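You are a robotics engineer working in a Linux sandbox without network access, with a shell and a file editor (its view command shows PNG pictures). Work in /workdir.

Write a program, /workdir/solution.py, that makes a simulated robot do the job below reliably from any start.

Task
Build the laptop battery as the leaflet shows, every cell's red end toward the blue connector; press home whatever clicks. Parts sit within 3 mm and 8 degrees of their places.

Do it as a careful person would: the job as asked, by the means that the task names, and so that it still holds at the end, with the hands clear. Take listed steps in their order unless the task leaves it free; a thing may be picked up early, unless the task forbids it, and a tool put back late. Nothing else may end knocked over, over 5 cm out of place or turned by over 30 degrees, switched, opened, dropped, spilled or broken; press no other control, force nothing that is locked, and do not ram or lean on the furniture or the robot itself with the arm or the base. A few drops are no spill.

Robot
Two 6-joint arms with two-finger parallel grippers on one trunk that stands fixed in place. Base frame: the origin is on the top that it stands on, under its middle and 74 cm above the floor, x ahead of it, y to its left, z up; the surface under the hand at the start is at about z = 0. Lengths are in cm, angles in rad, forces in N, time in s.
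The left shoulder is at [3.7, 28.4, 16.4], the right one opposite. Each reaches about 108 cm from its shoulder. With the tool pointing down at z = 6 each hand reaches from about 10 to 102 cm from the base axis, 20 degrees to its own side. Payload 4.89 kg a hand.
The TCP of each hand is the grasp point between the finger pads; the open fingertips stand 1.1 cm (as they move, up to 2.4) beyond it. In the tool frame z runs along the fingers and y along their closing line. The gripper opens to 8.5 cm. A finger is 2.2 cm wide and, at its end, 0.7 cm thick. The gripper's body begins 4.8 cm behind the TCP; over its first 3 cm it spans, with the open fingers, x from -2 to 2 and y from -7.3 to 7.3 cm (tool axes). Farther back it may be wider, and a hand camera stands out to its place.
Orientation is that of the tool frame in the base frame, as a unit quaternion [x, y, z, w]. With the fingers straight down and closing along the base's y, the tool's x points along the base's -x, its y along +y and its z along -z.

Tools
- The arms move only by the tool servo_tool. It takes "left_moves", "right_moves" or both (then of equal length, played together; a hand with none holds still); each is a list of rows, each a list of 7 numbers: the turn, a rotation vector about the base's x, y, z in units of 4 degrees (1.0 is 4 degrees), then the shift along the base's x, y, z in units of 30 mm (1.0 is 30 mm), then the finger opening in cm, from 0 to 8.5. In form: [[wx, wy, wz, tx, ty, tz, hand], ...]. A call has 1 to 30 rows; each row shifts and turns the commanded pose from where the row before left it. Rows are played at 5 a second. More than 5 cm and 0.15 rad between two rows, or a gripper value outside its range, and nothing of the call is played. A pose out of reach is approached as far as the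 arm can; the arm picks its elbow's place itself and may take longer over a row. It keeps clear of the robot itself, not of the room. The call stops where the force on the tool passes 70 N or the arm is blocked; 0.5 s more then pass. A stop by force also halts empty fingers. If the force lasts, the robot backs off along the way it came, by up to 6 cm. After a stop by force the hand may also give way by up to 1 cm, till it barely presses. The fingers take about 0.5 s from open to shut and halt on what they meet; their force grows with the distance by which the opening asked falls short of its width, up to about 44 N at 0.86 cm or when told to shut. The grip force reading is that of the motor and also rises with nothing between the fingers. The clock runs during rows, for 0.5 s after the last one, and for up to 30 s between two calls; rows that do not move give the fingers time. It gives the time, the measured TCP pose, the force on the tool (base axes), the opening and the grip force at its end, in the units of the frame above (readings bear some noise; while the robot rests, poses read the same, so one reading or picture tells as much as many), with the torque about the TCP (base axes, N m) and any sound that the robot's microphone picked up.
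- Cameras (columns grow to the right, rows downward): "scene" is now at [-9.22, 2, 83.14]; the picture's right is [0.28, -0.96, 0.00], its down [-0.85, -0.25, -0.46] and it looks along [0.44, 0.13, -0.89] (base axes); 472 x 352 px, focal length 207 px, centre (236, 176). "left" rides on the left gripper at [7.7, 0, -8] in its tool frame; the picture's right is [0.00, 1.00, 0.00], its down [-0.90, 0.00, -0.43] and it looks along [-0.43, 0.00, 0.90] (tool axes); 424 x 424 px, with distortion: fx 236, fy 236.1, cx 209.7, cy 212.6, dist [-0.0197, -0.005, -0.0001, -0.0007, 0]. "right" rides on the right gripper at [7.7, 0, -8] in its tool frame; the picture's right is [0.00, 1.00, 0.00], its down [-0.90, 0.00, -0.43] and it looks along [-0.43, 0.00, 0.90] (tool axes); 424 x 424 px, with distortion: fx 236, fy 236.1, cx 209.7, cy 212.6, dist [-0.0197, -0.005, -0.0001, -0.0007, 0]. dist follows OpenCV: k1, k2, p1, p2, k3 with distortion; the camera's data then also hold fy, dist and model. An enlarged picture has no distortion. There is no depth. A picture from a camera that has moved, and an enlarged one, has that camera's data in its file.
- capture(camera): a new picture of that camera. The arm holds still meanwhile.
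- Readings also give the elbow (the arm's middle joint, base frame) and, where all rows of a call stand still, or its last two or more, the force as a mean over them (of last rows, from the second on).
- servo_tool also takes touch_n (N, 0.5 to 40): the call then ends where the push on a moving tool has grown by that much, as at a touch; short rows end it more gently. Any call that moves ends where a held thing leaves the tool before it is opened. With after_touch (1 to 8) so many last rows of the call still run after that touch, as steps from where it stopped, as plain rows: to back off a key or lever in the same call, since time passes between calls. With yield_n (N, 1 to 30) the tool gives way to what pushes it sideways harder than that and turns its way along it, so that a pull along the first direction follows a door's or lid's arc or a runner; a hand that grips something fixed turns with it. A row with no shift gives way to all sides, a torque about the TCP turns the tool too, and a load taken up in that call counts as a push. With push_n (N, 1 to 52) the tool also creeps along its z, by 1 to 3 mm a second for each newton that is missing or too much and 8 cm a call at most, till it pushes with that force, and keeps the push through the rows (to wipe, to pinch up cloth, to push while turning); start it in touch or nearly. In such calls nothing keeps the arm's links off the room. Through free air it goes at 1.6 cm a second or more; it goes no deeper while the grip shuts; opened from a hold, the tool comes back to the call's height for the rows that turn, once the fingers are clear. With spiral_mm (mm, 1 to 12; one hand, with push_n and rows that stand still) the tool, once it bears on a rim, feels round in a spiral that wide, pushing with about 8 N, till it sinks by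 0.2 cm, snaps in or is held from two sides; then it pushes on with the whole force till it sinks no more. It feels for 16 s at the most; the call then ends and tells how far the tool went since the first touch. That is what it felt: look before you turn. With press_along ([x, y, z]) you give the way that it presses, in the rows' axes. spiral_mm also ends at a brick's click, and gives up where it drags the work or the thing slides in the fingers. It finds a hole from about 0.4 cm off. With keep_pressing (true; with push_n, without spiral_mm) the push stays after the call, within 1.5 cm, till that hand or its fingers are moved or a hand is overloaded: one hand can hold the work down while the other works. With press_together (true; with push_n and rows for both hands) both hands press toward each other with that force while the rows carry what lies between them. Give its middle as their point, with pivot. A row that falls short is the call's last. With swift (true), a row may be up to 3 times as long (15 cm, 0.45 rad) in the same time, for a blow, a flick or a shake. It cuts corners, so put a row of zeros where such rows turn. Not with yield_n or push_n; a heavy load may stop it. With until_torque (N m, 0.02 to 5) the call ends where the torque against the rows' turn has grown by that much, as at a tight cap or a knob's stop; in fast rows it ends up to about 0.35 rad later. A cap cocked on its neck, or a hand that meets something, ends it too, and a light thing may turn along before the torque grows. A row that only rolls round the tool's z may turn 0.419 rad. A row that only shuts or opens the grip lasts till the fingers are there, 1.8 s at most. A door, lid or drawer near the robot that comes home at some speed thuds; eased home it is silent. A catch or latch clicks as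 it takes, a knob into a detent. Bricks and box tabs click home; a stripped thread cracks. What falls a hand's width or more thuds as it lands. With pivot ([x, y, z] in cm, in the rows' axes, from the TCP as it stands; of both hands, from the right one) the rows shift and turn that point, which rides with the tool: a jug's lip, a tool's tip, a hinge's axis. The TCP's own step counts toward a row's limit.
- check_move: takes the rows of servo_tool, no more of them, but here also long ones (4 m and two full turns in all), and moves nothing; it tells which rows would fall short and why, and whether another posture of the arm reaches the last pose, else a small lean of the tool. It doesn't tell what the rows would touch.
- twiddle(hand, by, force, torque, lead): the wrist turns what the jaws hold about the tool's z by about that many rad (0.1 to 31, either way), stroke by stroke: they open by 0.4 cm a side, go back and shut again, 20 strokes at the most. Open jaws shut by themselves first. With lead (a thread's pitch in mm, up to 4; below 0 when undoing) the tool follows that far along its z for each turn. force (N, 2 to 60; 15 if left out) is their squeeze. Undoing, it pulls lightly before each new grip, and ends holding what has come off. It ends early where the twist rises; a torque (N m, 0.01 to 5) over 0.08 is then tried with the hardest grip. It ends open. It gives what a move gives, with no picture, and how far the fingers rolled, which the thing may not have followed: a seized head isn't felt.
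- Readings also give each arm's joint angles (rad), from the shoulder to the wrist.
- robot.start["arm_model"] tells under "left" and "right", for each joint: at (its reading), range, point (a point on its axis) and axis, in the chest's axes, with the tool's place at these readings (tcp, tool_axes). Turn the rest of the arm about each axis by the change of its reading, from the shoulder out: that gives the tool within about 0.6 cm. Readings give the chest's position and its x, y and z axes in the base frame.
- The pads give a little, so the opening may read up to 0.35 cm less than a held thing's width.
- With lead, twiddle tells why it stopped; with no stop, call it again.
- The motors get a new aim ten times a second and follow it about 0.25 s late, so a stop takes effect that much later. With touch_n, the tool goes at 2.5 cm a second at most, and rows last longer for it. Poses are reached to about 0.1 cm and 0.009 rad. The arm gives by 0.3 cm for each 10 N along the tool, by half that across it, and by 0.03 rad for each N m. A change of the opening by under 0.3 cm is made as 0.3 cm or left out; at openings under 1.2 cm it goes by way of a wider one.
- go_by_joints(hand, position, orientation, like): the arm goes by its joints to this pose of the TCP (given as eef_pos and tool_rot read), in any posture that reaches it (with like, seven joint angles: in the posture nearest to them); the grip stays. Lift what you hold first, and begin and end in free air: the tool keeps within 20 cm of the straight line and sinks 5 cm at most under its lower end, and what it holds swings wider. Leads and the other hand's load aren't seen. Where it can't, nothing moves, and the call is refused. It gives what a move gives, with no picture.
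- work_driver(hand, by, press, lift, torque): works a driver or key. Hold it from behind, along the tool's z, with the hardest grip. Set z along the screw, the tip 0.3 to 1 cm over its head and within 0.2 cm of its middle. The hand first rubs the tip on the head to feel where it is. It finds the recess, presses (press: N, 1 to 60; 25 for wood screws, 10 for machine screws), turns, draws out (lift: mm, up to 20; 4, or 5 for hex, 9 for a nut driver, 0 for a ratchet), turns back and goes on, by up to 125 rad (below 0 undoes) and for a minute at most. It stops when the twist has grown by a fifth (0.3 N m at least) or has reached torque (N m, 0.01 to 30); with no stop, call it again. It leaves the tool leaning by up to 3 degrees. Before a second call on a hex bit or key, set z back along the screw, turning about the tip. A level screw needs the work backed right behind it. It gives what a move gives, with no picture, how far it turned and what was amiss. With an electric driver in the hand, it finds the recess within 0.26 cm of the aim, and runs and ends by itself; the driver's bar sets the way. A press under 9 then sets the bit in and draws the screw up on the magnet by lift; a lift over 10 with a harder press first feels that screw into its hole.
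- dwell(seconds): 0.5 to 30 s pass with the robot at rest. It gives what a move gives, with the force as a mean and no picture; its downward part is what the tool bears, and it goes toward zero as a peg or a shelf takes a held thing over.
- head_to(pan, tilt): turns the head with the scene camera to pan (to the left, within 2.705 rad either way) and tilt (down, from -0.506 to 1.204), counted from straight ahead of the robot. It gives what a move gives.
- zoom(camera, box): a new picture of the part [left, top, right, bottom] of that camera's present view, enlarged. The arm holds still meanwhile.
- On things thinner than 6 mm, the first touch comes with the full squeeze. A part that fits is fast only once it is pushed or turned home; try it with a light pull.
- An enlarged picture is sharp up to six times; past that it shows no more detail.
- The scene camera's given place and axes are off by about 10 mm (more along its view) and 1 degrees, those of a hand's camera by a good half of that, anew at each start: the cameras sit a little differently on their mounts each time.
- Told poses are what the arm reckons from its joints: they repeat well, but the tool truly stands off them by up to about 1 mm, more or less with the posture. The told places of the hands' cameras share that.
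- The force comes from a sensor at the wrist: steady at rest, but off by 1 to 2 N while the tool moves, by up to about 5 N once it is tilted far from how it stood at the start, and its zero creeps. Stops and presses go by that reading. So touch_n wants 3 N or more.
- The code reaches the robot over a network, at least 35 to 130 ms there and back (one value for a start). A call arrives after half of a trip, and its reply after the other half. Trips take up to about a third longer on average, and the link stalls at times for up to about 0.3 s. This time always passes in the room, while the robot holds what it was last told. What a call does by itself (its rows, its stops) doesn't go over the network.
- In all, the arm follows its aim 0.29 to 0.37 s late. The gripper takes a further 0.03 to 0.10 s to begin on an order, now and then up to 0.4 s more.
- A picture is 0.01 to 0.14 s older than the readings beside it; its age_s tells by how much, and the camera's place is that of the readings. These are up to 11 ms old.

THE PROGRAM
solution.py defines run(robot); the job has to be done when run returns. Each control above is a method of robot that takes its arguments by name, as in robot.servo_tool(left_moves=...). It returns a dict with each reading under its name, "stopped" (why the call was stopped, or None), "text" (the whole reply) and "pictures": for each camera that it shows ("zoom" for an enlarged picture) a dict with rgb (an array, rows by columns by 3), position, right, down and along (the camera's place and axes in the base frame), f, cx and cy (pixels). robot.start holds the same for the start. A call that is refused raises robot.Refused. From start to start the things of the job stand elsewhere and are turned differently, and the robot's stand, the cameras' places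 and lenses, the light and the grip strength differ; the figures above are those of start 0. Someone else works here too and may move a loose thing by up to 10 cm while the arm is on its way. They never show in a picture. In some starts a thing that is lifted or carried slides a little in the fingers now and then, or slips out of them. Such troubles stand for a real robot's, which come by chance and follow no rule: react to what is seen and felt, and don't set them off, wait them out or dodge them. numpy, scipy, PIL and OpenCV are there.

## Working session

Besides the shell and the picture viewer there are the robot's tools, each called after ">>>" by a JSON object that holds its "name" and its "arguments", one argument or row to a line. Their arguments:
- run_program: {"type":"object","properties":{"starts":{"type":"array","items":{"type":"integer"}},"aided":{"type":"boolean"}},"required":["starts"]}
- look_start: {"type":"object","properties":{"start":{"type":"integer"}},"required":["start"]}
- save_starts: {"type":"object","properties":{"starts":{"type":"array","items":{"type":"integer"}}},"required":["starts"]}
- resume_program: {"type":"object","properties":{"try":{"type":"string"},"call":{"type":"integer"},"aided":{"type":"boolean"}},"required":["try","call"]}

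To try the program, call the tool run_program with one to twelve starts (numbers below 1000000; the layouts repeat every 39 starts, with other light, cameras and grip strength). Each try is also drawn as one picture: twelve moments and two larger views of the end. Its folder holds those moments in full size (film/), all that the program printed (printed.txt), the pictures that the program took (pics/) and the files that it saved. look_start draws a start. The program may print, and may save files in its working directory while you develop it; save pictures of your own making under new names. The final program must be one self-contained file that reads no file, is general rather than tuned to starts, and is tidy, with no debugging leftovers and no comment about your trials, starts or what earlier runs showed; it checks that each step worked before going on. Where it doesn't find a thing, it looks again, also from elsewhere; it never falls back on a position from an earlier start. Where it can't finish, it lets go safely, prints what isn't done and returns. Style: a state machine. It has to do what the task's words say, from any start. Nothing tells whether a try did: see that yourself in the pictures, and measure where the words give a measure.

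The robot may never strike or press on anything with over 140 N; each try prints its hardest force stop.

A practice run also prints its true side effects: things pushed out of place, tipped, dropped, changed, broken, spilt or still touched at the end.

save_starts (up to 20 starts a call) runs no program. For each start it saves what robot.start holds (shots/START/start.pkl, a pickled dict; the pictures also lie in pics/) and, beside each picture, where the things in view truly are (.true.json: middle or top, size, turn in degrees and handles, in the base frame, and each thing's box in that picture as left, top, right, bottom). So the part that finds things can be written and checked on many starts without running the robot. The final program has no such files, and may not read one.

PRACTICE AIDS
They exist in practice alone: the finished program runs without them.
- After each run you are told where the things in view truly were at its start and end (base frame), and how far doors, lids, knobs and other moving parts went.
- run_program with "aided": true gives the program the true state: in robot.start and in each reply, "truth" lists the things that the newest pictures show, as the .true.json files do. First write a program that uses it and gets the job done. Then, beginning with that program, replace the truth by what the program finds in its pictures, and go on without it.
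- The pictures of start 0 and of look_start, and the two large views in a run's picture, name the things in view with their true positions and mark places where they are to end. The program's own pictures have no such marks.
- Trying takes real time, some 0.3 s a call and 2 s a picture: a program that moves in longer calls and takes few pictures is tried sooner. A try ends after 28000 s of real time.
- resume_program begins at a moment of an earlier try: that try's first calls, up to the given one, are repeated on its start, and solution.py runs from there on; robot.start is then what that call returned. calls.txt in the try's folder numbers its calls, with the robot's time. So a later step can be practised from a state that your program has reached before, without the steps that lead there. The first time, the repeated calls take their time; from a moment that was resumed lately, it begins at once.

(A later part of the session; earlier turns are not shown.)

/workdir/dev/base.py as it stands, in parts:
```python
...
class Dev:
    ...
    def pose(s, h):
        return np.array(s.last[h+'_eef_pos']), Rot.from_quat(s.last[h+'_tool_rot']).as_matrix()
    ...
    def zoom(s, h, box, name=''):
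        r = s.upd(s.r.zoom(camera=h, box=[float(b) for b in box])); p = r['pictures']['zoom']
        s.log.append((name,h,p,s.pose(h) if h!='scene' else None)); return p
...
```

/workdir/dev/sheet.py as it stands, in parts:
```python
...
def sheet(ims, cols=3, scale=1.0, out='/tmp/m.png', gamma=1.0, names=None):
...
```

```bash
mkdir -p /workdir/src; cd /workdir; cat > src/a_geom.py <<'E'
"""Builds the laptop battery of the leaflet.  Lengths are in cm, forces in N, angles in degrees unless said."""
import cv2
import numpy as np
from scipy.ndimage import map_coordinates
from scipy.optimize import least_squares
from scipy.spatial import ConvexHull
from scipy.spatial.transform import Rotation

# ---------------------------------------------------------------- geometry

X, Y, UP = np.eye(3)
DOWN = np.diag([-1.0, 1.0, -1.0])


def vec(*values):
    return np.array(values, float)


def unit(v):
    return v / np.linalg.norm(v)


def turn(axis, degrees):
    return Rotation.from_rotvec(unit(np.asarray(axis, float)) * np.radians(degrees)).as_matrix()


def rotvec(matrix):
    return Rotation.from_matrix(matrix).as_rotvec()


def angle_between(a, b):
    return np.degrees(np.arccos(np.clip(unit(a) @ unit(b), -1, 1)))


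def bearing(v):
    return np.degrees(np.arctan2(v[1], v[0]))


def level(v):
    return unit(vec(v[0], v[1], 0))


def wrap(degrees, period=360):
    return (degrees + period / 2) % period - period / 2


def axes(x, z):
    """Right-handed axes with z as given and x as near to the given one as can be."""
    z = unit(np.asarray(z, float))
    y = unit(np.cross(z, x))
    return np.column_stack([np.cross(y, z), y, z])


class Pose:
    """A place and three axes."""

    def __init__(self, p, R=np.eye(3)):
        self.p, self.R = np.array(p, float), np.array(R, float)

    def __call__(self, points):
        return np.asarray(points, float) @ self.R.T + self.p

    def __matmul__(self, other):
        return Pose(self(other.p), self.R @ other.R)

    def local(self, points):
        return (np.asarray(points, float) - self.p) @ self.R

    def inverse(self):
        return Pose(-self.p @ self.R, self.R.T)

    def shifted(self, by):
        return Pose(self.p + by, self.R)

    def raised(self, by):
        return self.shifted(UP * by)

    def turned(self, rotation, about):
        return Pose(about + rotation @ (self.p - about), rotation @ self.R)

    def degrees_from(self, other):
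        return np.degrees(np.linalg.norm(rotvec(self.R @ other.R.T)))

    def cm_from(self, other):
        return np.linalg.norm(self.p - other.p)
E
cat > dev/x_reach.py <<'E'
np.set_printoptions(precision=2,suppress=True,linewidth=200)
import pickle
class Kin:
    def __init__(s,robot,name):
        m=robot.start['arm_model'][name]; pt=np.array(m['point']); n=np.array(m['axis'][1])
        s.base=np.array(robot.start['chest position'])+pt[0]; s.side=(np.array(m['tcp'])-pt[0])@n
        s.side=np.sign(s.side)*13.35; s.name=name; s.robot=robot; s.read(robot.start)
    def read(s,r): s.pose=Pose(r[s.name+'_eef_pos'],Rotation.from_quat(r[s.name+'_tool_rot']).as_matrix()); s.q=r[s.name+'_joint angles']
    def a5(s,p,z):
        d=(p-24.2*z-s.base)[:2]; r=max(np.linalg.norm(d),14)
        pan=np.arctan2(d[1],d[0])-np.arcsin(s.side/r)
        return unit(np.cross(z,vec(-np.sin(pan),np.cos(pan),0)))
    def roll(s,P):
        a=s.a5(P.p,P.R[:,2]); x=-P.R[:,0]
        return np.degrees(np.arctan2(np.cross(a,x)@-P.R[:,2],a@x))
    def make(s,p,z,roll):
        return Pose(p,axes(-turn(-z,roll)@s.a5(p,z),z))
    def rows(s,poses,g=3):
        out=[]; c=s.pose
        for P in poses:
            out.append([float(x) for x in list(np.degrees(rotvec(P.R@c.R.T))/4)+list((P.p-c.p)/3)+[g]]); c=P
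        return out
    def path(s,A,B,n):
        ra,rb=s.roll(A),s.roll(B)
        return [s.make(A.p+(B.p-A.p)*t,unit(A.R[:,2]*(1-t)+B.R[:,2]*t),ra+(rb-ra)*t) for t in np.arange(1,n+1)/n]
    def go(s,B):
        n=int(max(s.pose.cm_from(B)/4,abs(s.roll(B)-s.roll(s.pose))/5,3))+1
        R=s.rows(s.path(s.pose,B,n))
        for i in range(0,len(R),30):
            r=s.robot.servo_tool(**{s.name+'_moves':R[i:i+30]}); s.read(r)
        print(s.name,'at',s.pose.p,s.q,round(s.roll(s.pose)),r['stopped'],r[s.name+'_elbow'])
    def check(s,B):
        H=B.raised(8)
        t=s.robot.check_move(**{s.name+'_moves':s.rows(s.path(s.pose,H,5)+[B])})['text']
        if 'every row' in t: return 'o'
        return 'b' if "robot's body" in t else 'a' if 'other arm' in t else 'j' if 'joint' in t else 's' if 'itself' in t else print(t[:160]) or '?'
def run(robot):
    L,R=Kin(robot,'left'),Kin(robot,'right')
    R.go(Pose((40,-35,30),DOWN)); L.go(Pose((38,35,30),DOWN))
    pts=((16.9,36.4),(17.5,41.5),(17.5,32.4),(22.6,34.4),(22,47))
    rolls=(-165,-120,-80,-40,0,40,80,120,165)
    for p in pts[:4]:
        b=bearing(vec(*p)-L.base[:2])
        for tilt in (20,40):
            line=[]
            for az in (-50,0,50):
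                z=-(turn(UP,b+az)@turn(Y,tilt)@UP)
                line.append(''.join(L.check(L.make(vec(*p,3.8),z,r)) for r in rolls))
            print('L',p,tilt,' | '.join(line),flush=True)
    for park in ((30,20,55),(20,8,65)):
        L.go(L.make(vec(*park),-UP,0))
        for p in pts:
            line=[]
            for tilt,az in ((0,0),(20,-45)):
                z=-(turn(UP,az)@turn(Y,tilt)@UP)
                line.append(''.join(R.check(R.make(vec(*p,3.8),z,r)) for r in rolls))
            print('R',p,' | '.join(line),flush=True)
    robot.capture(camera='scene'); robot.capture(camera='left')
E
cat src/a_geom.py dev/x_reach.py > solution.py
```

```text
(no output)
```

>>> {"name": "run_program", "arguments": {
  "starts": [0],
  "aided": true
}}

```text
start 0: the program ran to its end; ended at 38 s after 402 calls; force stops 0; side effects: none; picture: runs/015_start0/film.png
truly, at the start (base frame, cm): green battery cell middle [22.8, 23.7, 1.9], turned 90.0 degrees; green battery cell middle [42.9, 32.9, 1.9], turned 113.0 degrees; green battery cell middle [28.2, 23.7, 1.9], turned -90.0 degrees; green battery cell middle [22.6, 34.4, 2.1], turned -61.0 degrees; green battery cell middle [33.6, 23.7, 1.9], turned -90.0 degrees; protection board middle [21.8, 5.5, 2.0], turned -90.0 degrees; cell clamp middle [31.5, -12.5, 2.0], turned -82.0 degrees; cell clamp middle [31.5, -17.7, 2.0], turned -100.0 degrees; cell clamp middle [31.5, -22.9, 2.0], turned -86.0 degrees; connector block middle [42.4, -8.7, 1.6], turned 77.0 degrees; thermal fuse middle [42.3, -28.1, 1.4], turned -35.0 degrees; upper battery shell middle [39.5, 5.5, 1.8], turned -90.0 degrees; battery leaflet middle [56.2, 3.6, 13.3], turned -91.0 degrees; lower battery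 shell middle [29.8, 5.5, 2.2], turned -90.0 degrees; grey job board middle [30.3, 5.5, 1.0], turned -90.0 degrees; orange cloth middle [28.8, -53.1, 1.7], its own corners [[26.4, -49.2, 0.1], [21.1, -56.9, 0.3], [31.8, -61.6, 0.1], [39.6, -44.0, 0.1]], 29% lying open
truly, at the end (base frame, cm): contact plate middle [23.3, -12.0, 1.9], turned -90.0 degrees; contact plate middle [23.3, -15.8, 1.9], turned -90.0 degrees; contact plate middle [23.3, -19.6, 1.9], turned -90.0 degrees; contact plate middle [23.3, -23.4, 1.9], turned -90.0 degrees; green battery cell middle [26.5, 47.6, 0.9], turned -158.0 degrees; green battery cell middle [22.8, 23.7, 1.9], turned 90.0 degrees; green battery cell middle [42.9, 32.9, 1.9], turned 113.0 degrees; green battery cell middle [28.2, 23.7, 1.9], turned -90.0 degrees; green battery cell middle [22.6, 34.4, 2.1], turned -61.0 degrees; green battery cell middle [33.6, 23.7, 1.9], turned -90.0 degrees; protection board middle [21.8, 5.5, 2.0], turned -90.0 degrees; cell clamp middle [31.5, -12.5, 2.0], turned -82.0 degrees; cell clamp middle [31.5, -17.7, 2.0], turned -100.0 degrees; cell clamp middle [31.5, -22.9, 2.0], turned -86.0 degrees; connector block middle [42.4, -8.7, 1.6], turned 77.0 degrees; thermal fuse middle [42.3, -28.1, 1.4], turned -35.0 degrees
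right at [ 39.99 -34.99  29.99] [-0.197, -0.417, 0.0, 2.016, 1.599, 1.566, -0.199] 11 None [-10.81, -37.9, 55.2]
left at [37.93 34.99 29.94] [-0.209, -0.473, 0.0, 2.047, 1.573, 1.567, -0.209] -12 None [-12.8, 37.29, 54.19]
L (16.9, 36.4) 20 bbbbbbbbb | bbbbbbbbb | bbbbbbbbb
L (16.9, 36.4) 40 oobbobbbo | obbbobbbo | bbbbbbbbb
L (17.5, 41.5) 20 bbbbbbbbb | bbbbbbbbb | bbbbbbbbb
L (17.5, 41.5) 40 bbbbbbbbb | bbbbbbbbb | bbbbbbbbb
L (17.5, 32.4) 20 bbbbbbbbb | oobobbbbo | bbbbbbbbb
L (17.5, 32.4) 40 ooooooooo | ooooooooo | bbbbbbbbb
L (22.6, 34.4) 20 ooooooooo | ooooooooo | obboboboo
L (22.6, 34.4) 40 ooooooooo | ooooooooo | ooooooooo
left at [30.06 20.1  55.06] [0.318, -0.3, 0.0, 1.267, 0.969, 1.576, 0.003] 0 None [-6.22, 45.31, 56.98]
R (16.9, 36.4) aaaaaaaaa | aaaoabooa
R (17.5, 41.5) aaaaaaaaa | abaaaabba
R (17.5, 32.4) oaaaaoooa | ooooooooo
R (22.6, 34.4) ooooooooo | ooooooooo
R (22, 47) bbbbbbbbb | ooooooooo
left at [20.01  8.02 64.94] [0.812, -0.014, 0.0, 0.702, 0.686, 1.578, 0.005] 0 None [5.1, 41.89, 58.89]
R (16.9, 36.4) aaaaaaaaa | bbaobboob
R (17.5, 41.5) aaaaaaaaa | abaaaabba
R (17.5, 32.4) oaabbooob | ooooooooo
R (22.6, 34.4) ooooooooo | ooooooooo
R (22, 47) bbbbbbbbb | ooooooooo
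```

```bash
cd /workdir; ls runs/015_start0/pics runs/006_start1/pics | head -60; cat dev/sheet.py; python3 dev/sheet.py runs/015_start0/pics/*_scene.png runs/015_start0/pics/*_left.png -c 2 -s 1.3
```

```text
runs/006_start1/pics:
000_left.json
000_left.png
000_right.json
000_right.png
000_scene.json
000_scene.png
003_left.json
003_left.png
004_right.json
004_right.png
008_right.json
008_right.png
009_scene.json
009_scene.png

runs/015_start0/pics:
000_left.json
000_left.png
000_right.json
000_right.png
000_scene.json
000_scene.png
408_scene.json
408_scene.png
409_left.json
409_left.png
import sys,cv2,glob,numpy as np
def sheet(ims, cols=3, scale=1.0, out='/tmp/m.png', gamma=1.0, names=None):
    ims=[cv2.resize(i,None,fx=scale,fy=scale,interpolation=cv2.INTER_CUBIC if scale>1 else cv2.INTER_AREA) for i in ims]
    H=max(i.shape[0] for i in ims); W=max(i.shape[1] for i in ims)
    rows=(len(ims)+cols-1)//cols
    m=np.zeros((rows*H,cols*W,3),np.uint8)
    for k,i in enumerate(ims):
        if gamma!=1: i=(255*(i/255.)**gamma).astype(np.uint8)
        i=np.ascontiguousarray(i)
        if names: cv2.putText(i,str(names[k]),(3,14),0,0.5,(0,255,255),1)
        m[k//cols*H:k//cols*H+i.shape[0],k%cols*W:k%cols*W+i.shape[1]]=i
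    cv2.imwrite(out,m)
if __name__=='__main__':
    import argparse
    a=argparse.ArgumentParser(); a.add_argument('f',nargs='+'); a.add_argument('-c',type=int,default=3); a.add_argument('-s',type=float,default=1); a.add_argument('-g',type=float,default=1); a.add_argument('-o',default='/tmp/m.png'); a.add_argument('-r',action='store_true')
    a=a.parse_args()
    ims=[cv2.imread(f) for f in a.f]
    if a.r: ims=[i[::-1,::-1] for i in ims]
    sheet(ims,a.c,a.s,a.o,a.g,[f.split('/')[-1][:-4] for f in a.f])
```

View /tmp/m.png

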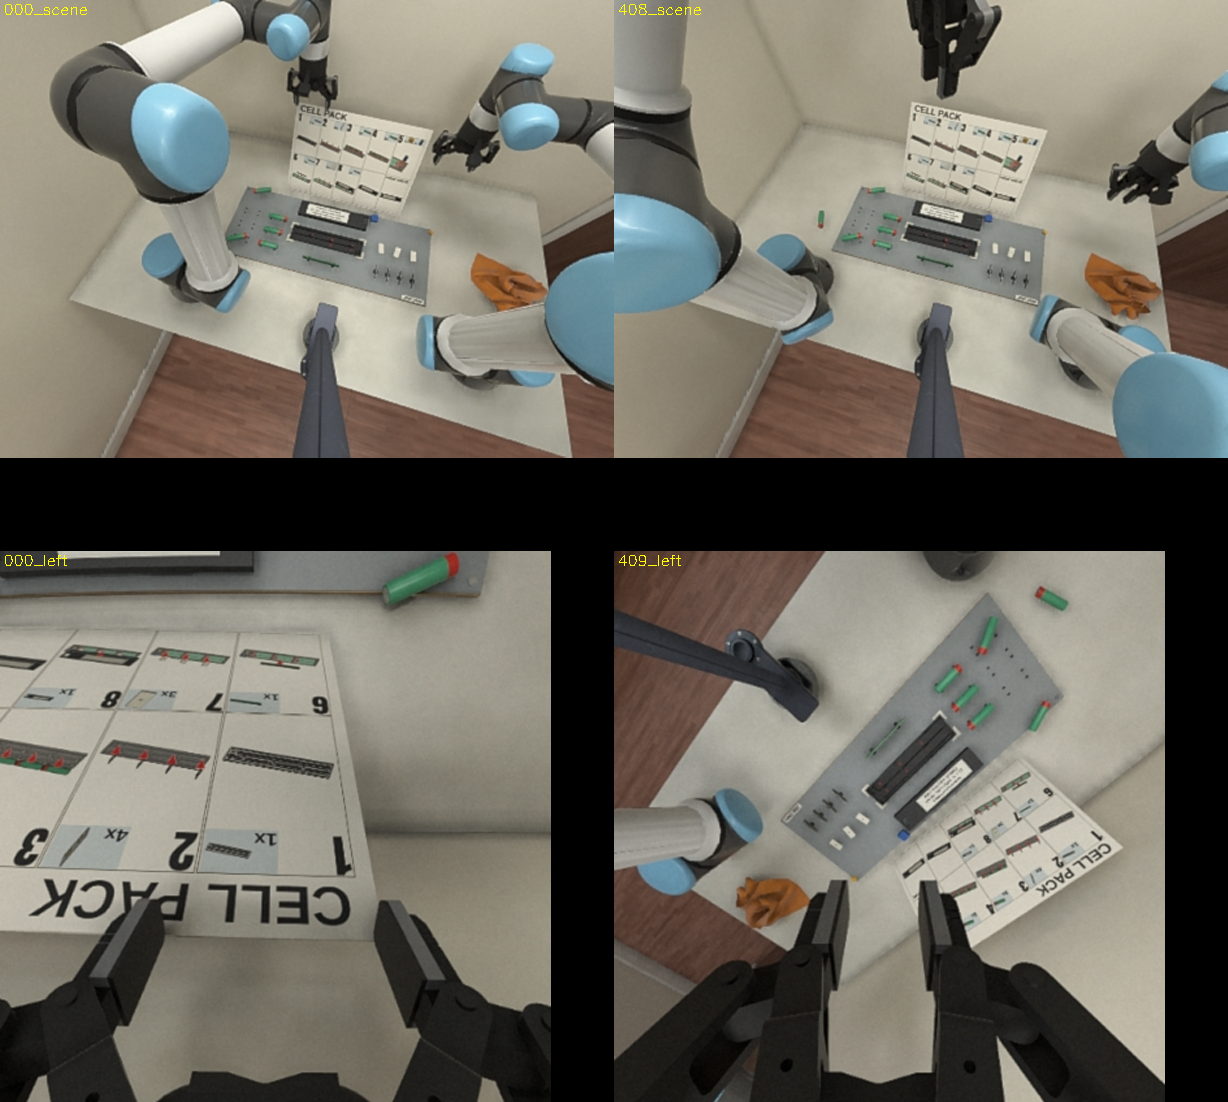

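```bash
cd /workdir; python3 - <<'E'
import pickle,glob
for r in ('004','005','010','013'):
    L=pickle.load(open(f'runs/{r}_start0/log.pkl','rb'))
    print(r,len(L),[ (l[0] if isinstance(l,(tuple,list)) else list(l.keys())) for l in L][:60])
E
ls runs/003_start0/pics runs/007_start0/pics runs/002_start1/pics | grep -c png; ls runs/003_start0/pics | grep png | tr '\n' ' '
```

```text
004 9 ['l', 'r', 'rightarea', 'shell', 'shell-3.5', 'shell2.5', 'shell8.5', 'shell14.5', 'end']
005 27 ['cal', 'cal', 'cal', 'cal', 'cal', 'cal', 'cal', 'cal', 'cal', 'endob', 'endob45', 'endob90', 'midob45', 'leftob45', 'midob', 'contact plate', 'contact plate', 'contact plate', 'cell clamp', 'cell clamp', 'thermal fuse', 'thermal fuse', 'thermal fuse', 'connector block', 'connector block', 'upper battery shell', 'protection board']
010 10 ['side', 'side', 'front', 'front', 'front', 'front', 'after', 'after', 'after', 'after']
013 20 ['after', 'hover', 'in', 'after', 'after', 'hover', 'in', 'after', 'after', 'hover', 'in', 'after', 'after', 'hover', 'after', 'after', 'hover', 'hover', 'after', 'after']
29
000_left.png 000_right.png 000_scene.png 001_zoom.png 002_zoom.png 003_zoom.png 004_zoom.png 005_zoom.png 006_zoom.png 
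```

```bash
cd /workdir; python3 - <<'E'
import pickle,sys
sys.path.insert(0,'dev')
from sheet import sheet
L=pickle.load(open('runs/005_start0/log.pkl','rb'))
idx=[9,12,15,16,18,20,21,23,24,25,26,0]
def rgb(l):
    for x in l:
        if isinstance(x,dict) and 'rgb' in x: return x['rgb']
sheet([rgb(L[i])[::-1,::-1,::-1] for i in idx],4,0.85,names=[L[i][0] for i in idx])
E
```

```text
(no output)
```

View /tmp/m.png

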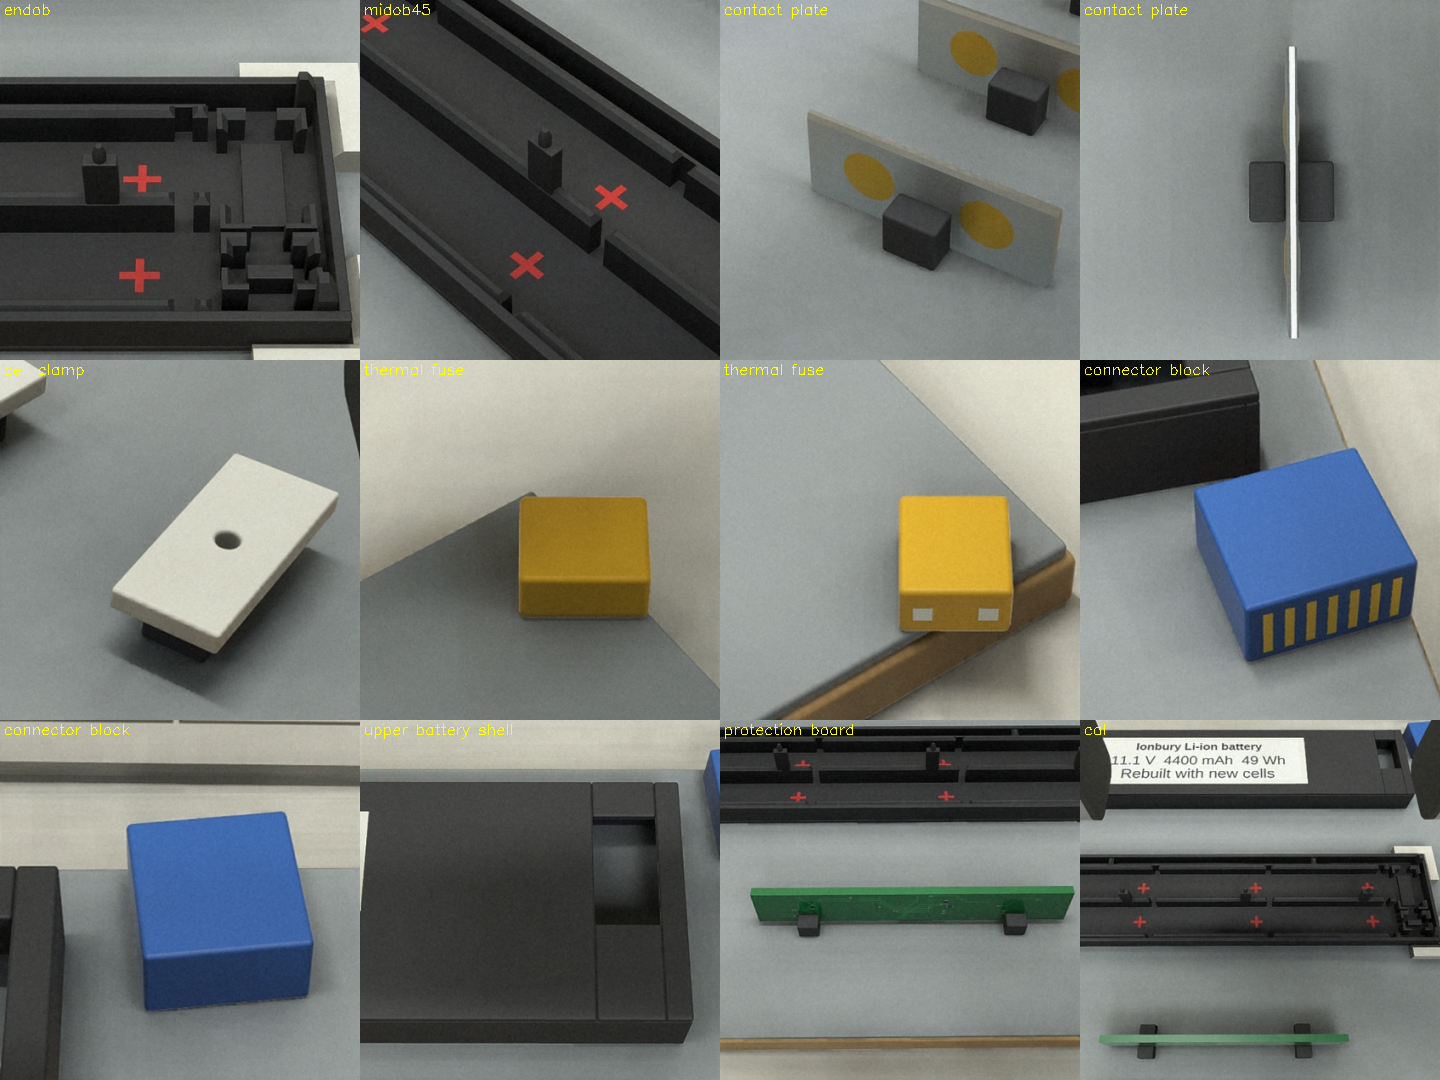

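```bash
cd /workdir; python3 dev/sheet.py $(for i in $(seq 0 19); do echo shots/$i/pics/000_right.png; done) -c 7 -s 0.5 -r; grep -h -i -o '"name": "[^"]*"' shots/*/pics/*.true.json | sort | uniq -c
```

```text
     60 "name": "battery leaflet"
    126 "name": "cell clamp"
     57 "name": "connector block"
    216 "name": "green battery cell"
     54 "name": "grey job board"
     54 "name": "lower battery shell"
      6 "name": "orange cloth"
     18 "name": "protection board"
     54 "name": "thermal fuse"
     60 "name": "upper battery shell"
```

View /tmp/m.png

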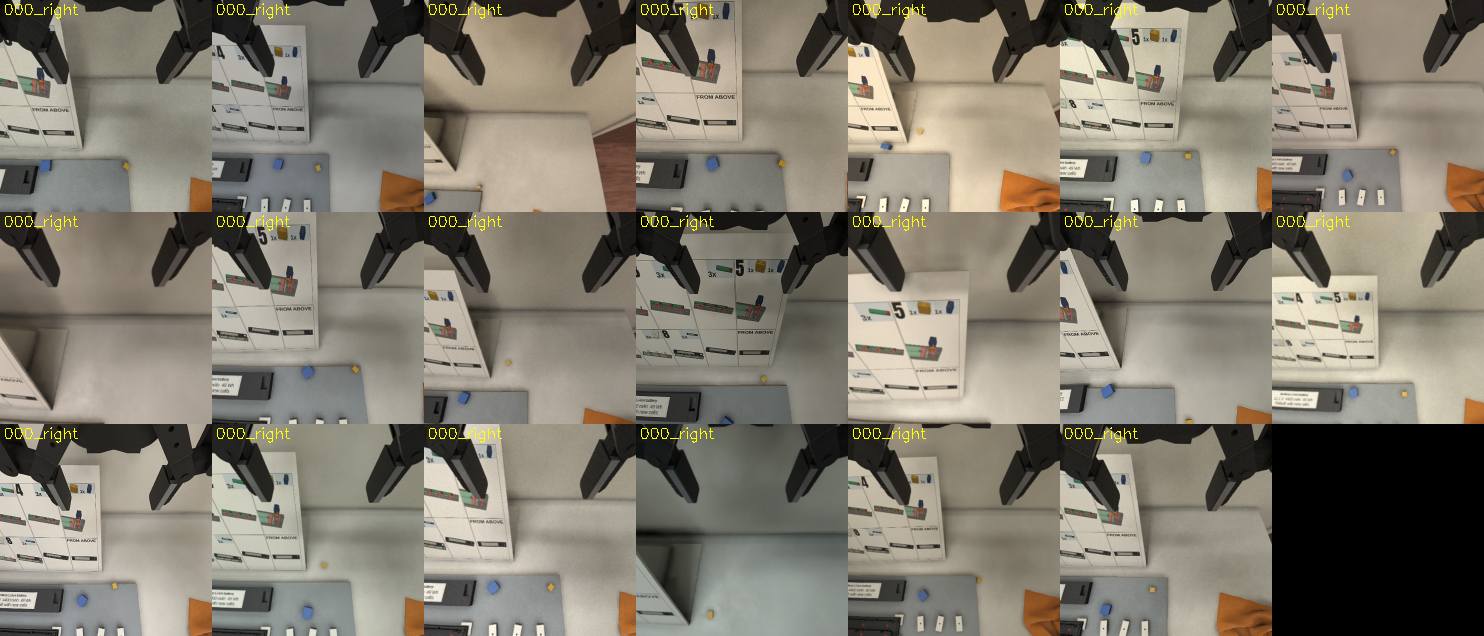

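```bash
cd /workdir; grep -h -o "'[^']\{25,\}'" runs/*/printed.txt | sed 's/[0-9.-]\+/N/g' | sort | uniq -c | sort -rn | cut -c1-330 | head -20; head -5 runs/013_start0/calls.txt | cut -c1-250; grep -h -i "stop" runs/01[0-3]_start0/calls.txt | sed 's/[0-9.-]\+/N/g' | cut -c1-260| sort | uniq -c | sort -rn | head -6; python3 - <<'E'
import pickle,numpy as np
from scipy.spatial.transform import Rotation as Rot
np.set_printoptions(precision=3,suppress=True,linewidth=200)
A=[];B=[]
for s in range(20):
    st=pickle.load(open(f'shots/{s}/start.pkl','rb'))
    for h in('left','right'):
        p=st['pictures'][h]; R=Rot.from_quat(st[h+'_tool_rot']).as_matrix(); C=np.column_stack([p['right'],p['down'],p['along']])
        A.append(Rot.from_matrix(R.T@C@np.array([[0,-1,0],[1,0,0],[0,0,1.]]).T).as_rotvec(degrees=True)); B.append(R.T@(np.array(p['position'])-st[h+'_eef_pos']))
print(np.mean(A,0),np.std(A,0),np.mean(B,0),np.std(B,0)); print(p['position'],p['right'],st[h+'_eef_pos'],st[h+'_tool_rot'], st['chest position'])
print(np.std([pickle.load(open(f'shots/{s}/start.pkl','rb'))['arm_model']['left']['point'][0] for s in range(20)],0))
E
```

```text
     11 'stopped in row N (righN, as far along as the tool got'
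     10 'stopped in row N (rigN, as far along as the tool got'
      6 ': array([N, N, N]), '
      6 ': array([N,  N  , N]), '
      6 ': array([ N,  N, N]), '
      6 ': [[N, N, N], [N, N, N], [N, N, N], [N, N, N]], '
      6 ', [N, N, N], [N, N, N], N, N, [N, N]), ('
      4 ': array([ N, N,  N    ]), '
      3 'stops so far: N, the hardest at N N'
      2 ': array([ N, N ,  N    ]), '
      1 'the right wrist leant on something, up to N N'
      1 'stopped in row N (right hand): the held thing left the tool; the commanded pose is now the measured one'
      1 's body; short by N cm and N rad; no clear posture reaches the last pose from here)", '
      1 'row N, N (row N: the arm would meet the other arm; short by N cm and N rad; no clear posture reaches the last pose from here; it does with the tool turned by [N, N, N] rad about the base axes)'
      1 'right hand would fall short: row N, N (row N: the arm would meet the other arm; short by N cm and N rad; no clear posture reaches the last pose from here; it does with the tool turned by [N, N, N] rad about the base axes)'
      1 'right hand would fall short'
      1 'left hand would fall short'
      1 ': "left hand would fall short: row N, N (row N: the arm would meet the robot'
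      1 ', "left joints allow a turn about the tool'
1 3.2 s servo_tool
2 5.5 s servo_tool
3 6.9 s servo_tool
4 8.5 s servo_tool
5 10.0 s servo_tool
[  0.038 -25.508   0.019] [0.052 0.058 0.047] [ 7.687 -0.005 -7.991] [0.053 0.053 0.04 ]
[ 41.07 -27.9   38.63] [ 0.001  1.    -0.001] [48.69, -27.88, 30.72] [0.0, 1.0, 0.0, 0.0] [-0.02, -0.01, 16.38]
[0. 0. 0.]
```

```bash
cd /workdir; grep -h -o "stopped in[^']*" runs/*/printed.txt | sed 's/[0-9]\+\(\.[0-9]*\)\?/N/g' | sort | uniq -c | sort -rn | cut -c1-400 | head; grep -h -o "joints allow a turn.\{0,200\}" runs/*/printed.txt | head -2; python3 - <<'E'
import pickle
st=pickle.load(open('/workdir/shots/3/start.pkl','rb')); print(st['text'][:200]); print({k:v for k,v in st['pictures']['left'].items() if k!='rgb'})
L=pickle.load(open('/workdir/runs/013_start0/log.pkl','rb')); print({k:v for k,v in L[0][2].items() if k!='rgb'})
E
```

```text
     11 stopped in row N (righ.., as far along as the tool got
     10 stopped in row N (rig.., as far along as the tool got
      8 stopped in row N (right hand): the force on the tool changed by as much as was asked; the commanded pose now lies on the row
      1 stopped in row N (right hand): the held thing left the tool; the commanded pose is now the measured one
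joints allow a turn about the tool's z of: [2.793, -3.142]
joints allow a turn about the tool's z of", 'chest position', 'chest axes', 'head pan, tilt', 'truth', 'pictures']) None
t: 0.0
left_eef_pos: [61.67, 27.32, 25.18]
left_tool_rot: [0.0, 1.0, 0.0, 0.0]
left_wrist_force: [0.0, 0.2, 0.0]
left_torque: [-0.03, 0.0, 0.0]
left_gripper_width: 8.52
left_grip_force: 0.0
left_joint
{'position': array([54.03, 27.34, 33.24]), 'right': array([ 4.e-04,  1.e+00, -7.e-04]), 'down': array([ 9.020e-01, -1.000e-04,  4.316e-01]), 'along': array([ 4.316e-01, -8.000e-04, -9.020e-01]), 'f': 236.0, 'cx': 209.7, 'cy': 212.6, 'fy': 236.1, 'dist': array([-0.0197, -0.005 , -0.0001, -0.0007,  0.    ]), 'model': 'radial', 'age_s': 0.127}
{'position': array([21.8 , -3.87, 15.83]), 'right': array([1.5e-03, 1.0e+00, 6.0e-04]), 'down': array([ 0.9025, -0.0016,  0.4307]), 'along': array([ 4.307e-01, -1.000e-04, -9.025e-01]), 'f': 228.2, 'cx': 204.1, 'cy': 207.9, 'age_s': 0.02}
```

```bash
cd /workdir; cat >> src/a_geom.py <<'E'


class Solid:
    """A box, or a cylinder along its own x, that the arms keep clear of."""

    def __init__(self, pose, size, cylinder=False):
        self.pose, self.half, self.cylinder = pose, np.asarray(size, float) / 2, cylinder

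    def distance(self, points):
        q = np.abs(self.pose.local(np.atleast_2d(points)))
        if self.cylinder:
            q = np.column_stack([q[:, 0], np.hypot(q[:, 1], q[:, 2])]) - self.half[:2]
        else:
            q = q - self.half
        return np.linalg.norm(np.maximum(q, 0), axis=1) + np.minimum(q.max(axis=1), 0)


def corners(size, middle=(0, 0, 0)):
    signs = np.array([[i, j, k] for i in (-1, 1) for j in (-1, 1) for k in (-1, 1)])
    return signs * np.asarray(size) / 2 + middle


def ring(middle, radius, a, b, count=24):
    t = np.linspace(0, 2 * np.pi, count, endpoint=False)[:, None]
    return np.asarray(middle) + radius * (np.cos(t) * a + np.sin(t) * b)


def skin(xs, ys, zs, step):
    """Points all over the faces of the box that spans these ranges."""
    ticks = [np.linspace(lo, hi, int(np.ceil(abs(hi - lo) / step)) + 1) for lo, hi in (xs, ys, zs)]
    grid = np.stack(np.meshgrid(*ticks, indexing="ij"), axis=-1)
    outside = np.ones(grid.shape[:3], bool)
    outside[1:-1, 1:-1, 1:-1] = False
    return grid[outside]
E
cat > src/b_arm.py <<'E'


# ---------------------------------------------------------------- the arms

class Trouble(Exception):
    """A step did not work out; the state machine decides what comes next."""


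class Dropped(Trouble):
    """The held part left the fingers."""


CAMERA = Pose((7.7, 0, -8), turn(Y, -25.5) @ turn(UP, 90))
OPEN = 8.5
PAD_HALF = 1.1
UPPER_ARM, FOREARM, WRIST_LINK, WRIST_TO_TCP, WRIST_OFFSET = 42.5, 39.2, 10.0, 24.2, 13.35
ROLL_RANGE = 171
TRAVEL_HEIGHT = 11.0
PALM = np.vstack([skin((-2, 2), (-6.5, 6.5), (-7.8, -5.2), 1.0), skin((-3.8, 3.8), (-4.3, 4.3), (-14, -7.8), 1.5),
                  skin((4, 9.6), (-2.6, 2.6), (-11.5, -7.3), 1.0), skin((-5.6, -3.8), (-2.6, 2.6), (-12, -7.4), 1.0)])


def fingertip(opening):
    """How far the fingertips stand beyond the TCP."""
    return np.sqrt(32.66 - (opening / 2 - 0.53) ** 2) - 3.32


def hand_points(opening):
    tip, face = fingertip(opening), opening / 2
    finger = np.vstack([skin((-PAD_HALF, PAD_HALF), (face, face + 0.68), (tip - 3.7, tip), 0.35),
                        skin((-0.75, 0.75), (face + 0.68, face + 1.35), (tip - 3.2, tip - 0.6), 0.5),
                        skin((-1.4, 1.4), (face + 0.3, face + 2.2), (tip - 4.8, tip - 3.2), 0.8),
                        skin((-1.9, 1.9), (face + 0.3, face + 3.2), (tip - 7, tip - 4.8), 1.0)])
    return np.vstack([finger, finger * (1, -1, 1), PALM])


class Arm:
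    """One arm with its gripper and its camera."""

    def __init__(self, robot, name):
        self.robot, self.name = robot, name
        self.side = 1 if name == "left" else -1
        self.base = np.add(robot.start["chest position"], robot.start["arm_model"][name]["point"][0])
        self.lens = robot.start["pictures"][name]
        self.mount, self.white, self.calibrated = Pose((0, 0, 0)), None, False
        self.bias = np.zeros(3)
        self.clicks = 0
        self.station = None
        self.read(robot.start)
        self.align(self.lens)
        self.aim, self.opening = self.pose, OPEN

    # readings

    def read(self, reply):
        rotation = Rotation.from_quat(reply[self.name + "_tool_rot"]).as_matrix()
        self.pose = Pose(reply[self.name + "_eef_pos"] + self.bias, rotation)
        self.width = reply[self.name + "_gripper_width"]
        self.force = np.array(reply[self.name + "_wrist_force"])
        self.clicks += "click" in reply["text"].lower()

    def align(self, picture):
        """Brings the pose readings into the frame that the pictures are told in."""
        change = picture["position"] - self.pose(CAMERA.p)
        self.bias = self.bias + change
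        self.pose = self.pose.shifted(change)
        return change

    # kinematics

    def wrist(self, p, z):
        """The wrist's middle, the way that the arm points, and the way from the forearm's end to the wrist."""
        middle = p - WRIST_TO_TCP * z
        out = (middle - self.base)[:2]
        pan = np.arctan2(out[1], out[0]) + self.side * np.arcsin(min(1, WRIST_OFFSET / np.linalg.norm(out)))
        ahead = vec(np.cos(pan), np.sin(pan), 0)
        return middle, ahead, unit(np.cross(z, np.cross(UP, ahead)))

    def roll(self, pose):
        z, x = pose.R[:, 2], -pose.R[:, 0]
        link = self.wrist(pose.p, z)[2]
        return np.degrees(np.arctan2(np.cross(x, link) @ z, link @ x))

    def posed(self, p, z, roll):
        return Pose(p, axes(-turn(-z, roll) @ self.wrist(p, z)[2], z))

    def links(self, pose):
        """Middles of balls of 5 cm radius that fill the wrist and the forearm; None if the pose is beyond reach."""
        z = pose.R[:, 2]
        middle, ahead, link = self.wrist(pose.p, z)
        joint = middle - WRIST_LINK * link
        out, up = (joint - self.base) @ ahead, joint[2] - self.base[2]
        span = np.hypot(out, up)
        if not 12 < span < UPPER_ARM + FOREARM - 0.7 or np.linalg.norm((middle - self.base)[:2]) < 17:
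            return None
        lift = np.arctan2(up, out) + np.arccos((span ** 2 + UPPER_ARM ** 2 - FOREARM ** 2) / (2 * span * UPPER_ARM))
        elbow = self.base + UPPER_ARM * (np.cos(lift) * ahead + np.sin(lift) * UP)
        chain = [pose.p - 16 * z, middle, middle - 4 * z, middle + 3 * link, joint - 4 * link, joint,
                 self.base + out * ahead + up * UP, elbow]
        return np.vstack([np.linspace(a, b, 4) for a, b in zip(chain, chain[1:])])

    def clearance(self, pose, opening, solids, load=None):
        """The least distance from the hand, its load and the arm to the solids; negative if the pose won't do."""
        balls = self.links(pose)
        if balls is None or abs(self.roll(pose)) > ROLL_RANGE:
            return -9.0
        hand = hand_points(opening)
        points = pose(hand if load is None else np.vstack([hand, load]))
        least = 9.0
        for solid in solids:
            least = min(least, solid.distance(balls).min() - 5)
            if solid.distance(pose.p)[0] < 20:
                least = min(least, solid.distance(points).min())
        return least

    def sweep(self, a, b, step=4.0, swing=7.5):
        """Poses from a to b, with the wrist rolling the way that its range allows."""
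        roll_a, roll_b = self.roll(a), self.roll(b)
        count = int(np.ceil(max(a.cm_from(b) / step, a.degrees_from(b) / swing, 1e-6)))
        plain = a.degrees_from(b) < 20 and abs(roll_b - roll_a) < 180
        spin = rotvec(b.R @ a.R.T)
        while True:
            poses = []
            for t in np.arange(1, count + 1) / count:
                p = a.p + (b.p - a.p) * t
                if plain:
                    poses.append(Pose(p, Rotation.from_rotvec(spin * t).as_matrix() @ a.R))
                else:
                    z = unit(a.R[:, 2] * (1 - t) + b.R[:, 2] * t)
                    poses.append(self.posed(p, z, roll_a + (roll_b - roll_a) * t))
            widest = max(p.degrees_from(q) for p, q in zip([a] + poses, poses))
            if widest <= swing + 0.3:
                return poses
            count = int(np.ceil(count * widest / swing))

    def trail(self, start, stops, **pace):
        return [p for a, b in zip([start] + stops, stops) for p in self.sweep(a, b, **pace)]

    def rows(self, poses, opening):
        return [[float(v) for v in (*np.degrees(rotvec(b.R @ a.R.T)) / 4, *(b.p - a.p) / 3, opening)]
                for a, b in zip([self.aim] + poses, poses)]

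    # planning

    def reaches(self, stops):
        """Asks the robot whether it can pass through these poses."""
        for step in (12, 20, 40):
            poses = self.trail(self.aim, stops, step=step, swing=3 * step)
            if len(poses) <= 30:
                break
        try:
            reply = self.robot.check_move(**{self.name + "_moves": self.rows(poses[:30], self.opening)})
        except self.robot.Refused:
            return False
        return "every row is in reach" in reply["text"]

    def route(self, goal, solids, opening=None, load=None, then=()):
        """Stops on a free way to goal, from where the arm can also go on through the poses of then; or None."""
        opening = self.opening if opening is None else opening
        start = self.aim
        margin = min(1.0, self.clearance(goal, opening, solids, load), self.clearance(start, opening, solids, load)) - 0.05
        height = max(TRAVEL_HEIGHT, min(start.p[2], goal.p[2]))
        risen, over = (pose.raised(max(0, height - pose.p[2])) for pose in (start, goal))
        middle = self.posed(vec(31, (start.p[1] + goal.p[1]) / 2, max(height, 18)), -UP, (self.roll(start) + self.roll(goal)) / 2)
        backed = [pose.shifted(vec(min(0, 36 - pose.p[0]), 0, 3)) for pose in (risen, over)]
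        ways = [[goal], [risen, over, goal], [risen, middle, over, goal], [risen, *backed, over, goal],
                [risen, middle, goal], [middle, goal]]
        for stops in ways:
            stops = [b for a, b in zip([start] + stops, stops) if a.cm_from(b) > 0.01 or a.degrees_from(b) > 0.1] or [goal]
            poses = self.trail(start, stops, step=2.5, swing=12)
            room = (self.clearance(p, opening, solids, load) - self.berth(p, start, goal, margin) for p in poses)
            if all(r >= 0 for r in room) and self.reaches(stops + list(then)):
                return stops
        return None

    @staticmethod
    def berth(pose, start, goal, at_ends):
        """The room to leave round the arm: more in mid-way, where it is fast and cuts corners."""
        away = min(np.linalg.norm((pose.p - end.p)[:2]) for end in (start, goal))
        return min(2.0, at_ends + 0.25 * away)

    # moving

    def play(self, poses, **options):
        """Runs through the poses, one to a row; True if a touch ended it."""
        for first in range(0, len(poses), 30):
            batch = poses[first:first + 30]
            reply = self.robot.servo_tool(**{self.name + "_moves": self.rows(batch, self.opening)}, **options)
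            self.read(reply)
            self.station = None
            stopped = reply["stopped"]
            self.aim = self.pose if stopped else batch[-1]
            if not stopped:
                continue
            if "as much as was asked" in stopped:
                return True
            if "left the tool" in stopped:
                raise Dropped("the part slipped out of the fingers")
            raise Trouble("the %s arm was stopped: %s" % (self.name, stopped))
        return False

    def move(self, *stops, opening=None, step=4.0):
        """Goes through free air to the last stop and makes sure that it got there."""
        if opening is not None:
            self.opening = opening
        goal = stops[-1]
        self.play(self.trail(self.aim, list(stops), step=step) + [goal])
        for _ in range(3):
            if self.pose.cm_from(goal) < 0.14 and self.pose.degrees_from(goal) < 0.7:
                return
            if self.pose.cm_from(goal) > 4:
                break
            self.play([goal] * 2)
            if self.pose.cm_from(goal) >= 0.14 or self.pose.degrees_from(goal) >= 0.7:
                self.aim = self.pose
                self.play(self.sweep(self.aim, goal, step=1.0) + [goal])
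        self.aim = self.pose
        if self.pose.cm_from(goal) > 0.3 or self.pose.degrees_from(goal) > 1.5:
            raise Trouble("the %s arm fell short" % self.name)

    def feel(self, goal, force=4.0, step=0.12, fast_for=0.0):
        """Creeps straight to goal, the first stretch briskly; True if it met something on the way."""
        way = goal.p - self.aim.p
        fast_for = min(fast_for, np.linalg.norm(way) - 0.05)
        poses, start = [], self.aim
        if fast_for > 0:
            start = Pose(self.aim.p + unit(way) * fast_for, goal.R)
            poses = self.sweep(self.aim, start, step=0.45)
        return self.play(poses + self.sweep(start, goal, step=step) + [goal], touch_n=force)

    def grip(self, opening):
        self.opening = opening
        self.play([self.aim] * 2)
        return self.width

    def snap(self, target=None, field=None):
        """A picture, enlarged round target so that it spans field cm there."""
        box = [0.0, 0.0, 424.0, 424.0]
        if target is not None:
            x, y, depth = (self.pose @ CAMERA @ self.mount).local(target)
            f = self.lens["f"]
            half = np.clip(f * field / 2 / depth, 35.5, 211)
            middle = np.clip(vec(self.lens["cx"] + f * x / depth, self.lens["cy"] + f * y / depth), half, 424 - half)
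            box = [float(v) for v in (*(middle - half), *(middle + half))]
        picture = self.robot.zoom(camera=self.name, box=box)["pictures"]["zoom"]
        self.aim = self.aim.shifted(self.align(picture))
        return View(picture, self)
E
cat > src/c_vision.py <<'E'


# ---------------------------------------------------------------- pictures

HUES = {"red": (3, 20, 0.40), "green": (140, 42, 0.27), "gold": (43, 13, 0.48), "blue": (218, 20, 0.42),
        "orange": (24, 9, 0.60)}


def ramp(values, middle, width):
    return np.clip((values - middle) / width + 0.5, 0, 1)


class View:
    """One picture with its camera."""

    def __init__(self, picture, arm):
        self.arm, self.tool, self.opening = arm, arm.pose, arm.width
        self.told = Pose(picture["position"], np.column_stack([picture[k] for k in ("right", "down", "along")]))
        self.f, self.centre = picture["f"], vec(picture["cx"], picture["cy"])
        rgb = cv2.GaussianBlur(picture["rgb"].astype(np.float32) / 255, (0, 0), 0.7)
        if arm.white is None:
            arm.white = self.colour_cast(rgb)
        self.rgb = rgb / arm.white
        self.grey = self.rgb.mean(axis=2)
        self.hue, self.saturation, self.value = cv2.split(cv2.cvtColor(self.rgb, cv2.COLOR_RGB2HSV))
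        self.maps = {}

    @staticmethod
    def colour_cast(rgb):
        """The colour of the pale things that fill most of a wide view."""
        pixels = rgb.reshape(-1, 3)
        top = pixels.max(axis=1)
        pale = pixels[(top > np.median(top) * 0.7) & (top < 0.98) & (pixels.min(axis=1) > 0.68 * top)]
        cast = np.mean(pale / pale.mean(axis=1, keepdims=True), axis=0) if len(pale) else np.ones(3)
        return cast.astype(np.float32)

    @property
    def camera(self):
        return self.told @ self.arm.mount

    def project(self, points):
        q = self.camera.local(points)
        return self.centre + self.f * q[..., :2] / np.maximum(q[..., 2:], 0.1)

    def scale(self, point):
        """Pixels to the cm at a point."""
        return self.f / max(self.camera.local(point)[2], 0.1)

    def rays(self, pixels):
        q = (np.asarray(pixels, float) - self.centre) / self.f
        return np.concatenate([q, np.ones_like(q[..., :1])], axis=-1) @ self.camera.R.T

    def at_height(self, pixels, z):
        rays, origin = self.rays(pixels), self.camera.p
        return origin + rays * ((z - origin[2]) / np.minimum(rays[..., 2:], -0.05))

    def inside(self, pixels, margin=0):
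        return np.all((pixels >= margin) & (pixels <= np.array(self.grey.shape[::-1]) - 1 - margin), axis=-1)

    def sample(self, image, pixels):
        return map_coordinates(image, [pixels[..., 1], pixels[..., 0]], order=1, mode="nearest")

    def tint(self, name):
        """How much each pixel has the named colour, from 0 to 1."""
        if name not in self.maps:
            if name == "cell":
                self.maps[name] = np.minimum(1, cv2.morphologyEx(self.tint("green") + self.tint("red"), cv2.MORPH_CLOSE, np.ones((5, 5))))
            elif name == "bright":
                self.maps[name] = np.log(np.maximum(self.rgb.min(axis=2), 0.03)) * 2.2
            elif name == "dark":
                self.maps[name] = -np.minimum(self.value / np.percentile(self.value, 85), 1) * 1.8
            else:
                hue, spread, least = HUES[name]
                self.maps[name] = (ramp(spread - np.abs(wrap(self.hue - hue)), 0, 8) * ramp(self.saturation, least, 0.2)
                                   * ramp(self.value, 0.1, 0.08)).astype(np.float32)
        return self.maps[name]

    def fingers(self):
        """The pixels that the hand's own fingers cover."""
        if "fingers" not in self.maps:
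            mask = np.zeros(self.grey.shape, np.uint8)
            tip, face = fingertip(self.opening), self.opening / 2
            for side in (-1, 1):
                for size, middle in (((2.3, 0.75, 3.8), (0, face + 0.33, tip - 1.85)), ((1.6, 0.9, 3.2), (0, face + 1, tip - 2.1)),
                                     ((3.2, 3.2, 4.5), (0, face + 1.7, tip - 5.5))):
                    pixels = self.project(self.tool(corners(size, middle) * (1, side, 1)))
                    cv2.fillConvexPoly(mask, cv2.convexHull(np.clip(pixels, -9000, 9000).astype(np.int32)), 1)
            self.maps["fingers"] = mask.astype(np.float32)
        return self.maps["fingers"]

    def blobs(self, mask, z):
        """The patches of a mask as (middle, area, outline), laid on the level z."""
        count, labels, stats, middles = cv2.connectedComponentsWithStats(mask.astype(np.uint8))
        found = []
        for index in range(1, count):
            if stats[index, cv2.CC_STAT_AREA] >= 4:
                middle, across, down = self.at_height(middles[index] + [[0, 0], [1, 0], [0, 1]], z)
                area = stats[index, cv2.CC_STAT_AREA] * np.linalg.norm(np.cross(across - middle, down - middle))
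                hull = cv2.convexHull(np.argwhere(labels == index)[:, ::-1].astype(np.int32))[:, 0]
                found.append((middle, area, self.at_height(hull, z)))
        return found

    def edges(self, points, pose, tint, sign, reach):
        """Spots on the outline of a convex body, their outward normals, and where the picture has its edge."""
        pixels = self.project(pose(points))
        order = ConvexHull(pixels, qhull_options="QJ").vertices
        nexts = np.roll(order, -1)
        sides = pixels[nexts] - pixels[order]
        lengths = np.maximum(np.linalg.norm(sides, axis=1), 1e-9)
        ends = np.cumsum(lengths)
        count = int(np.clip(ends[-1] / 5, 12, 140))
        along = (np.arange(count) + 0.5) * ends[-1] / count
        index = np.searchsorted(ends, along)
        share = (1 - (ends[index] - along) / lengths[index])[:, None]
        spots = points[order[index]] * (1 - share) + points[nexts[index]] * share
        normals = sides[index][:, ::-1] * (1, -1) / lengths[index][:, None]
        pixels = self.project(pose(spots))
        shown = self.inside(pixels, 4) & (self.sample(self.fingers(), pixels) < 0.5)
        spots, normals, pixels = spots[shown], normals[shown], pixels[shown]
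        span = max(2.0, reach * self.scale(pose.p))
        band = int(np.clip(span / 2, 4, 8))
        offsets = np.arange(-int(2 * span) - band, int(2 * span) + band + 1) / 2
        profiles = sign * self.sample(self.tint(tint), pixels[:, None] + offsets[:, None] * normals[:, None])
        sums = np.cumsum(profiles, axis=1)
        steps = (2 * sums[:, band:-band] - sums[:, :-2 * band] - sums[:, 2 * band:]) / band
        offsets = offsets[band:-band] + 0.25
        best = np.argmax(steps * (1 - 0.35 * (offsets / span) ** 2), axis=1)
        peak = steps[np.arange(len(best)), best]
        near = np.abs(offsets - offsets[best][:, None]) <= band / 2
        weights = np.maximum(steps - 0.6 * peak[:, None], 0) * near + 1e-9 * near
        shift = (weights * offsets).sum(axis=1) / weights.sum(axis=1)
        return spots, normals, pixels + shift[:, None] * normals, peak > 0.25


def fit(kind, start, views, spread, frame=np.eye(3), reach=0.5):
    """Moves a model till its outline lies on the edges in the views; gives the pose and the share of the outline found.

    spread tells how far the pose may be from start: in cm along, and in degrees about, the axes of frame.
    """
    spread = np.concatenate([spread[:3], np.radians(spread[3:])])
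    delta, support = np.zeros(6), 0.0

    def moved(d):
        return Pose(start.p + frame @ d[:3], Rotation.from_rotvec(frame @ d[3:]).as_matrix() @ start.R)

    for span in (reach, reach, reach / 2, max(reach / 4, 0.08), 0.07):
        pose = moved(delta)
        matches = [(view, *view.edges(points, pose, tint, sign, span))
                   for view in views for points, tint, sign in kind.outlines(view, pose)]
        matches = [m for m in matches if len(m[1])]
        if not matches:
            return start, 0.0
        found = np.concatenate([m[4] for m in matches])
        grain = np.concatenate([np.full(len(m[1]), np.hypot(0.012, 0.5 / m[0].scale(pose.p))) for m in matches])

        def misses(d):
            at = moved(d)
            return np.concatenate([((view.project(at(spots)) - edge) * normals).sum(axis=1) / view.scale(pose.p)
                                   for view, spots, normals, edge, _ in matches])

        for _ in range(4):
            miss = misses(delta)
            slopes = np.column_stack([(misses(delta + 1e-4 * e) - miss) / 1e-4 for e in np.eye(6)])
            weight = found / (1 + (miss / np.maximum(span / 3, grain)) ** 2) / (8 * grain ** 2)
            normal = slopes.T @ (slopes * weight[:, None]) + np.diag(spread ** -2.0)
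            delta = delta - np.linalg.solve(normal, slopes.T @ (weight * miss) + delta / spread ** 2)
        support = np.sum(found & (np.abs(misses(delta)) < 0.03 + 2 * grain)) / max(len(found), 20)
    return moved(delta), support


def triangulate(view_a, pixels_a, view_b, pixels_b):
    """Where the rays through matched pixels meet, and by how much they miss each other."""
    a, b = view_a.rays(pixels_a), view_b.rays(pixels_b)
    gap = view_b.camera.p - view_a.camera.p
    across = np.cross(a, b)
    square = (across ** 2).sum(axis=1)
    along = (np.cross(gap, b) * across).sum(axis=1) / square
    return view_a.camera.p + a * along[:, None], np.abs(across @ gap) / np.sqrt(square)
E
```

```text
(no output)
```

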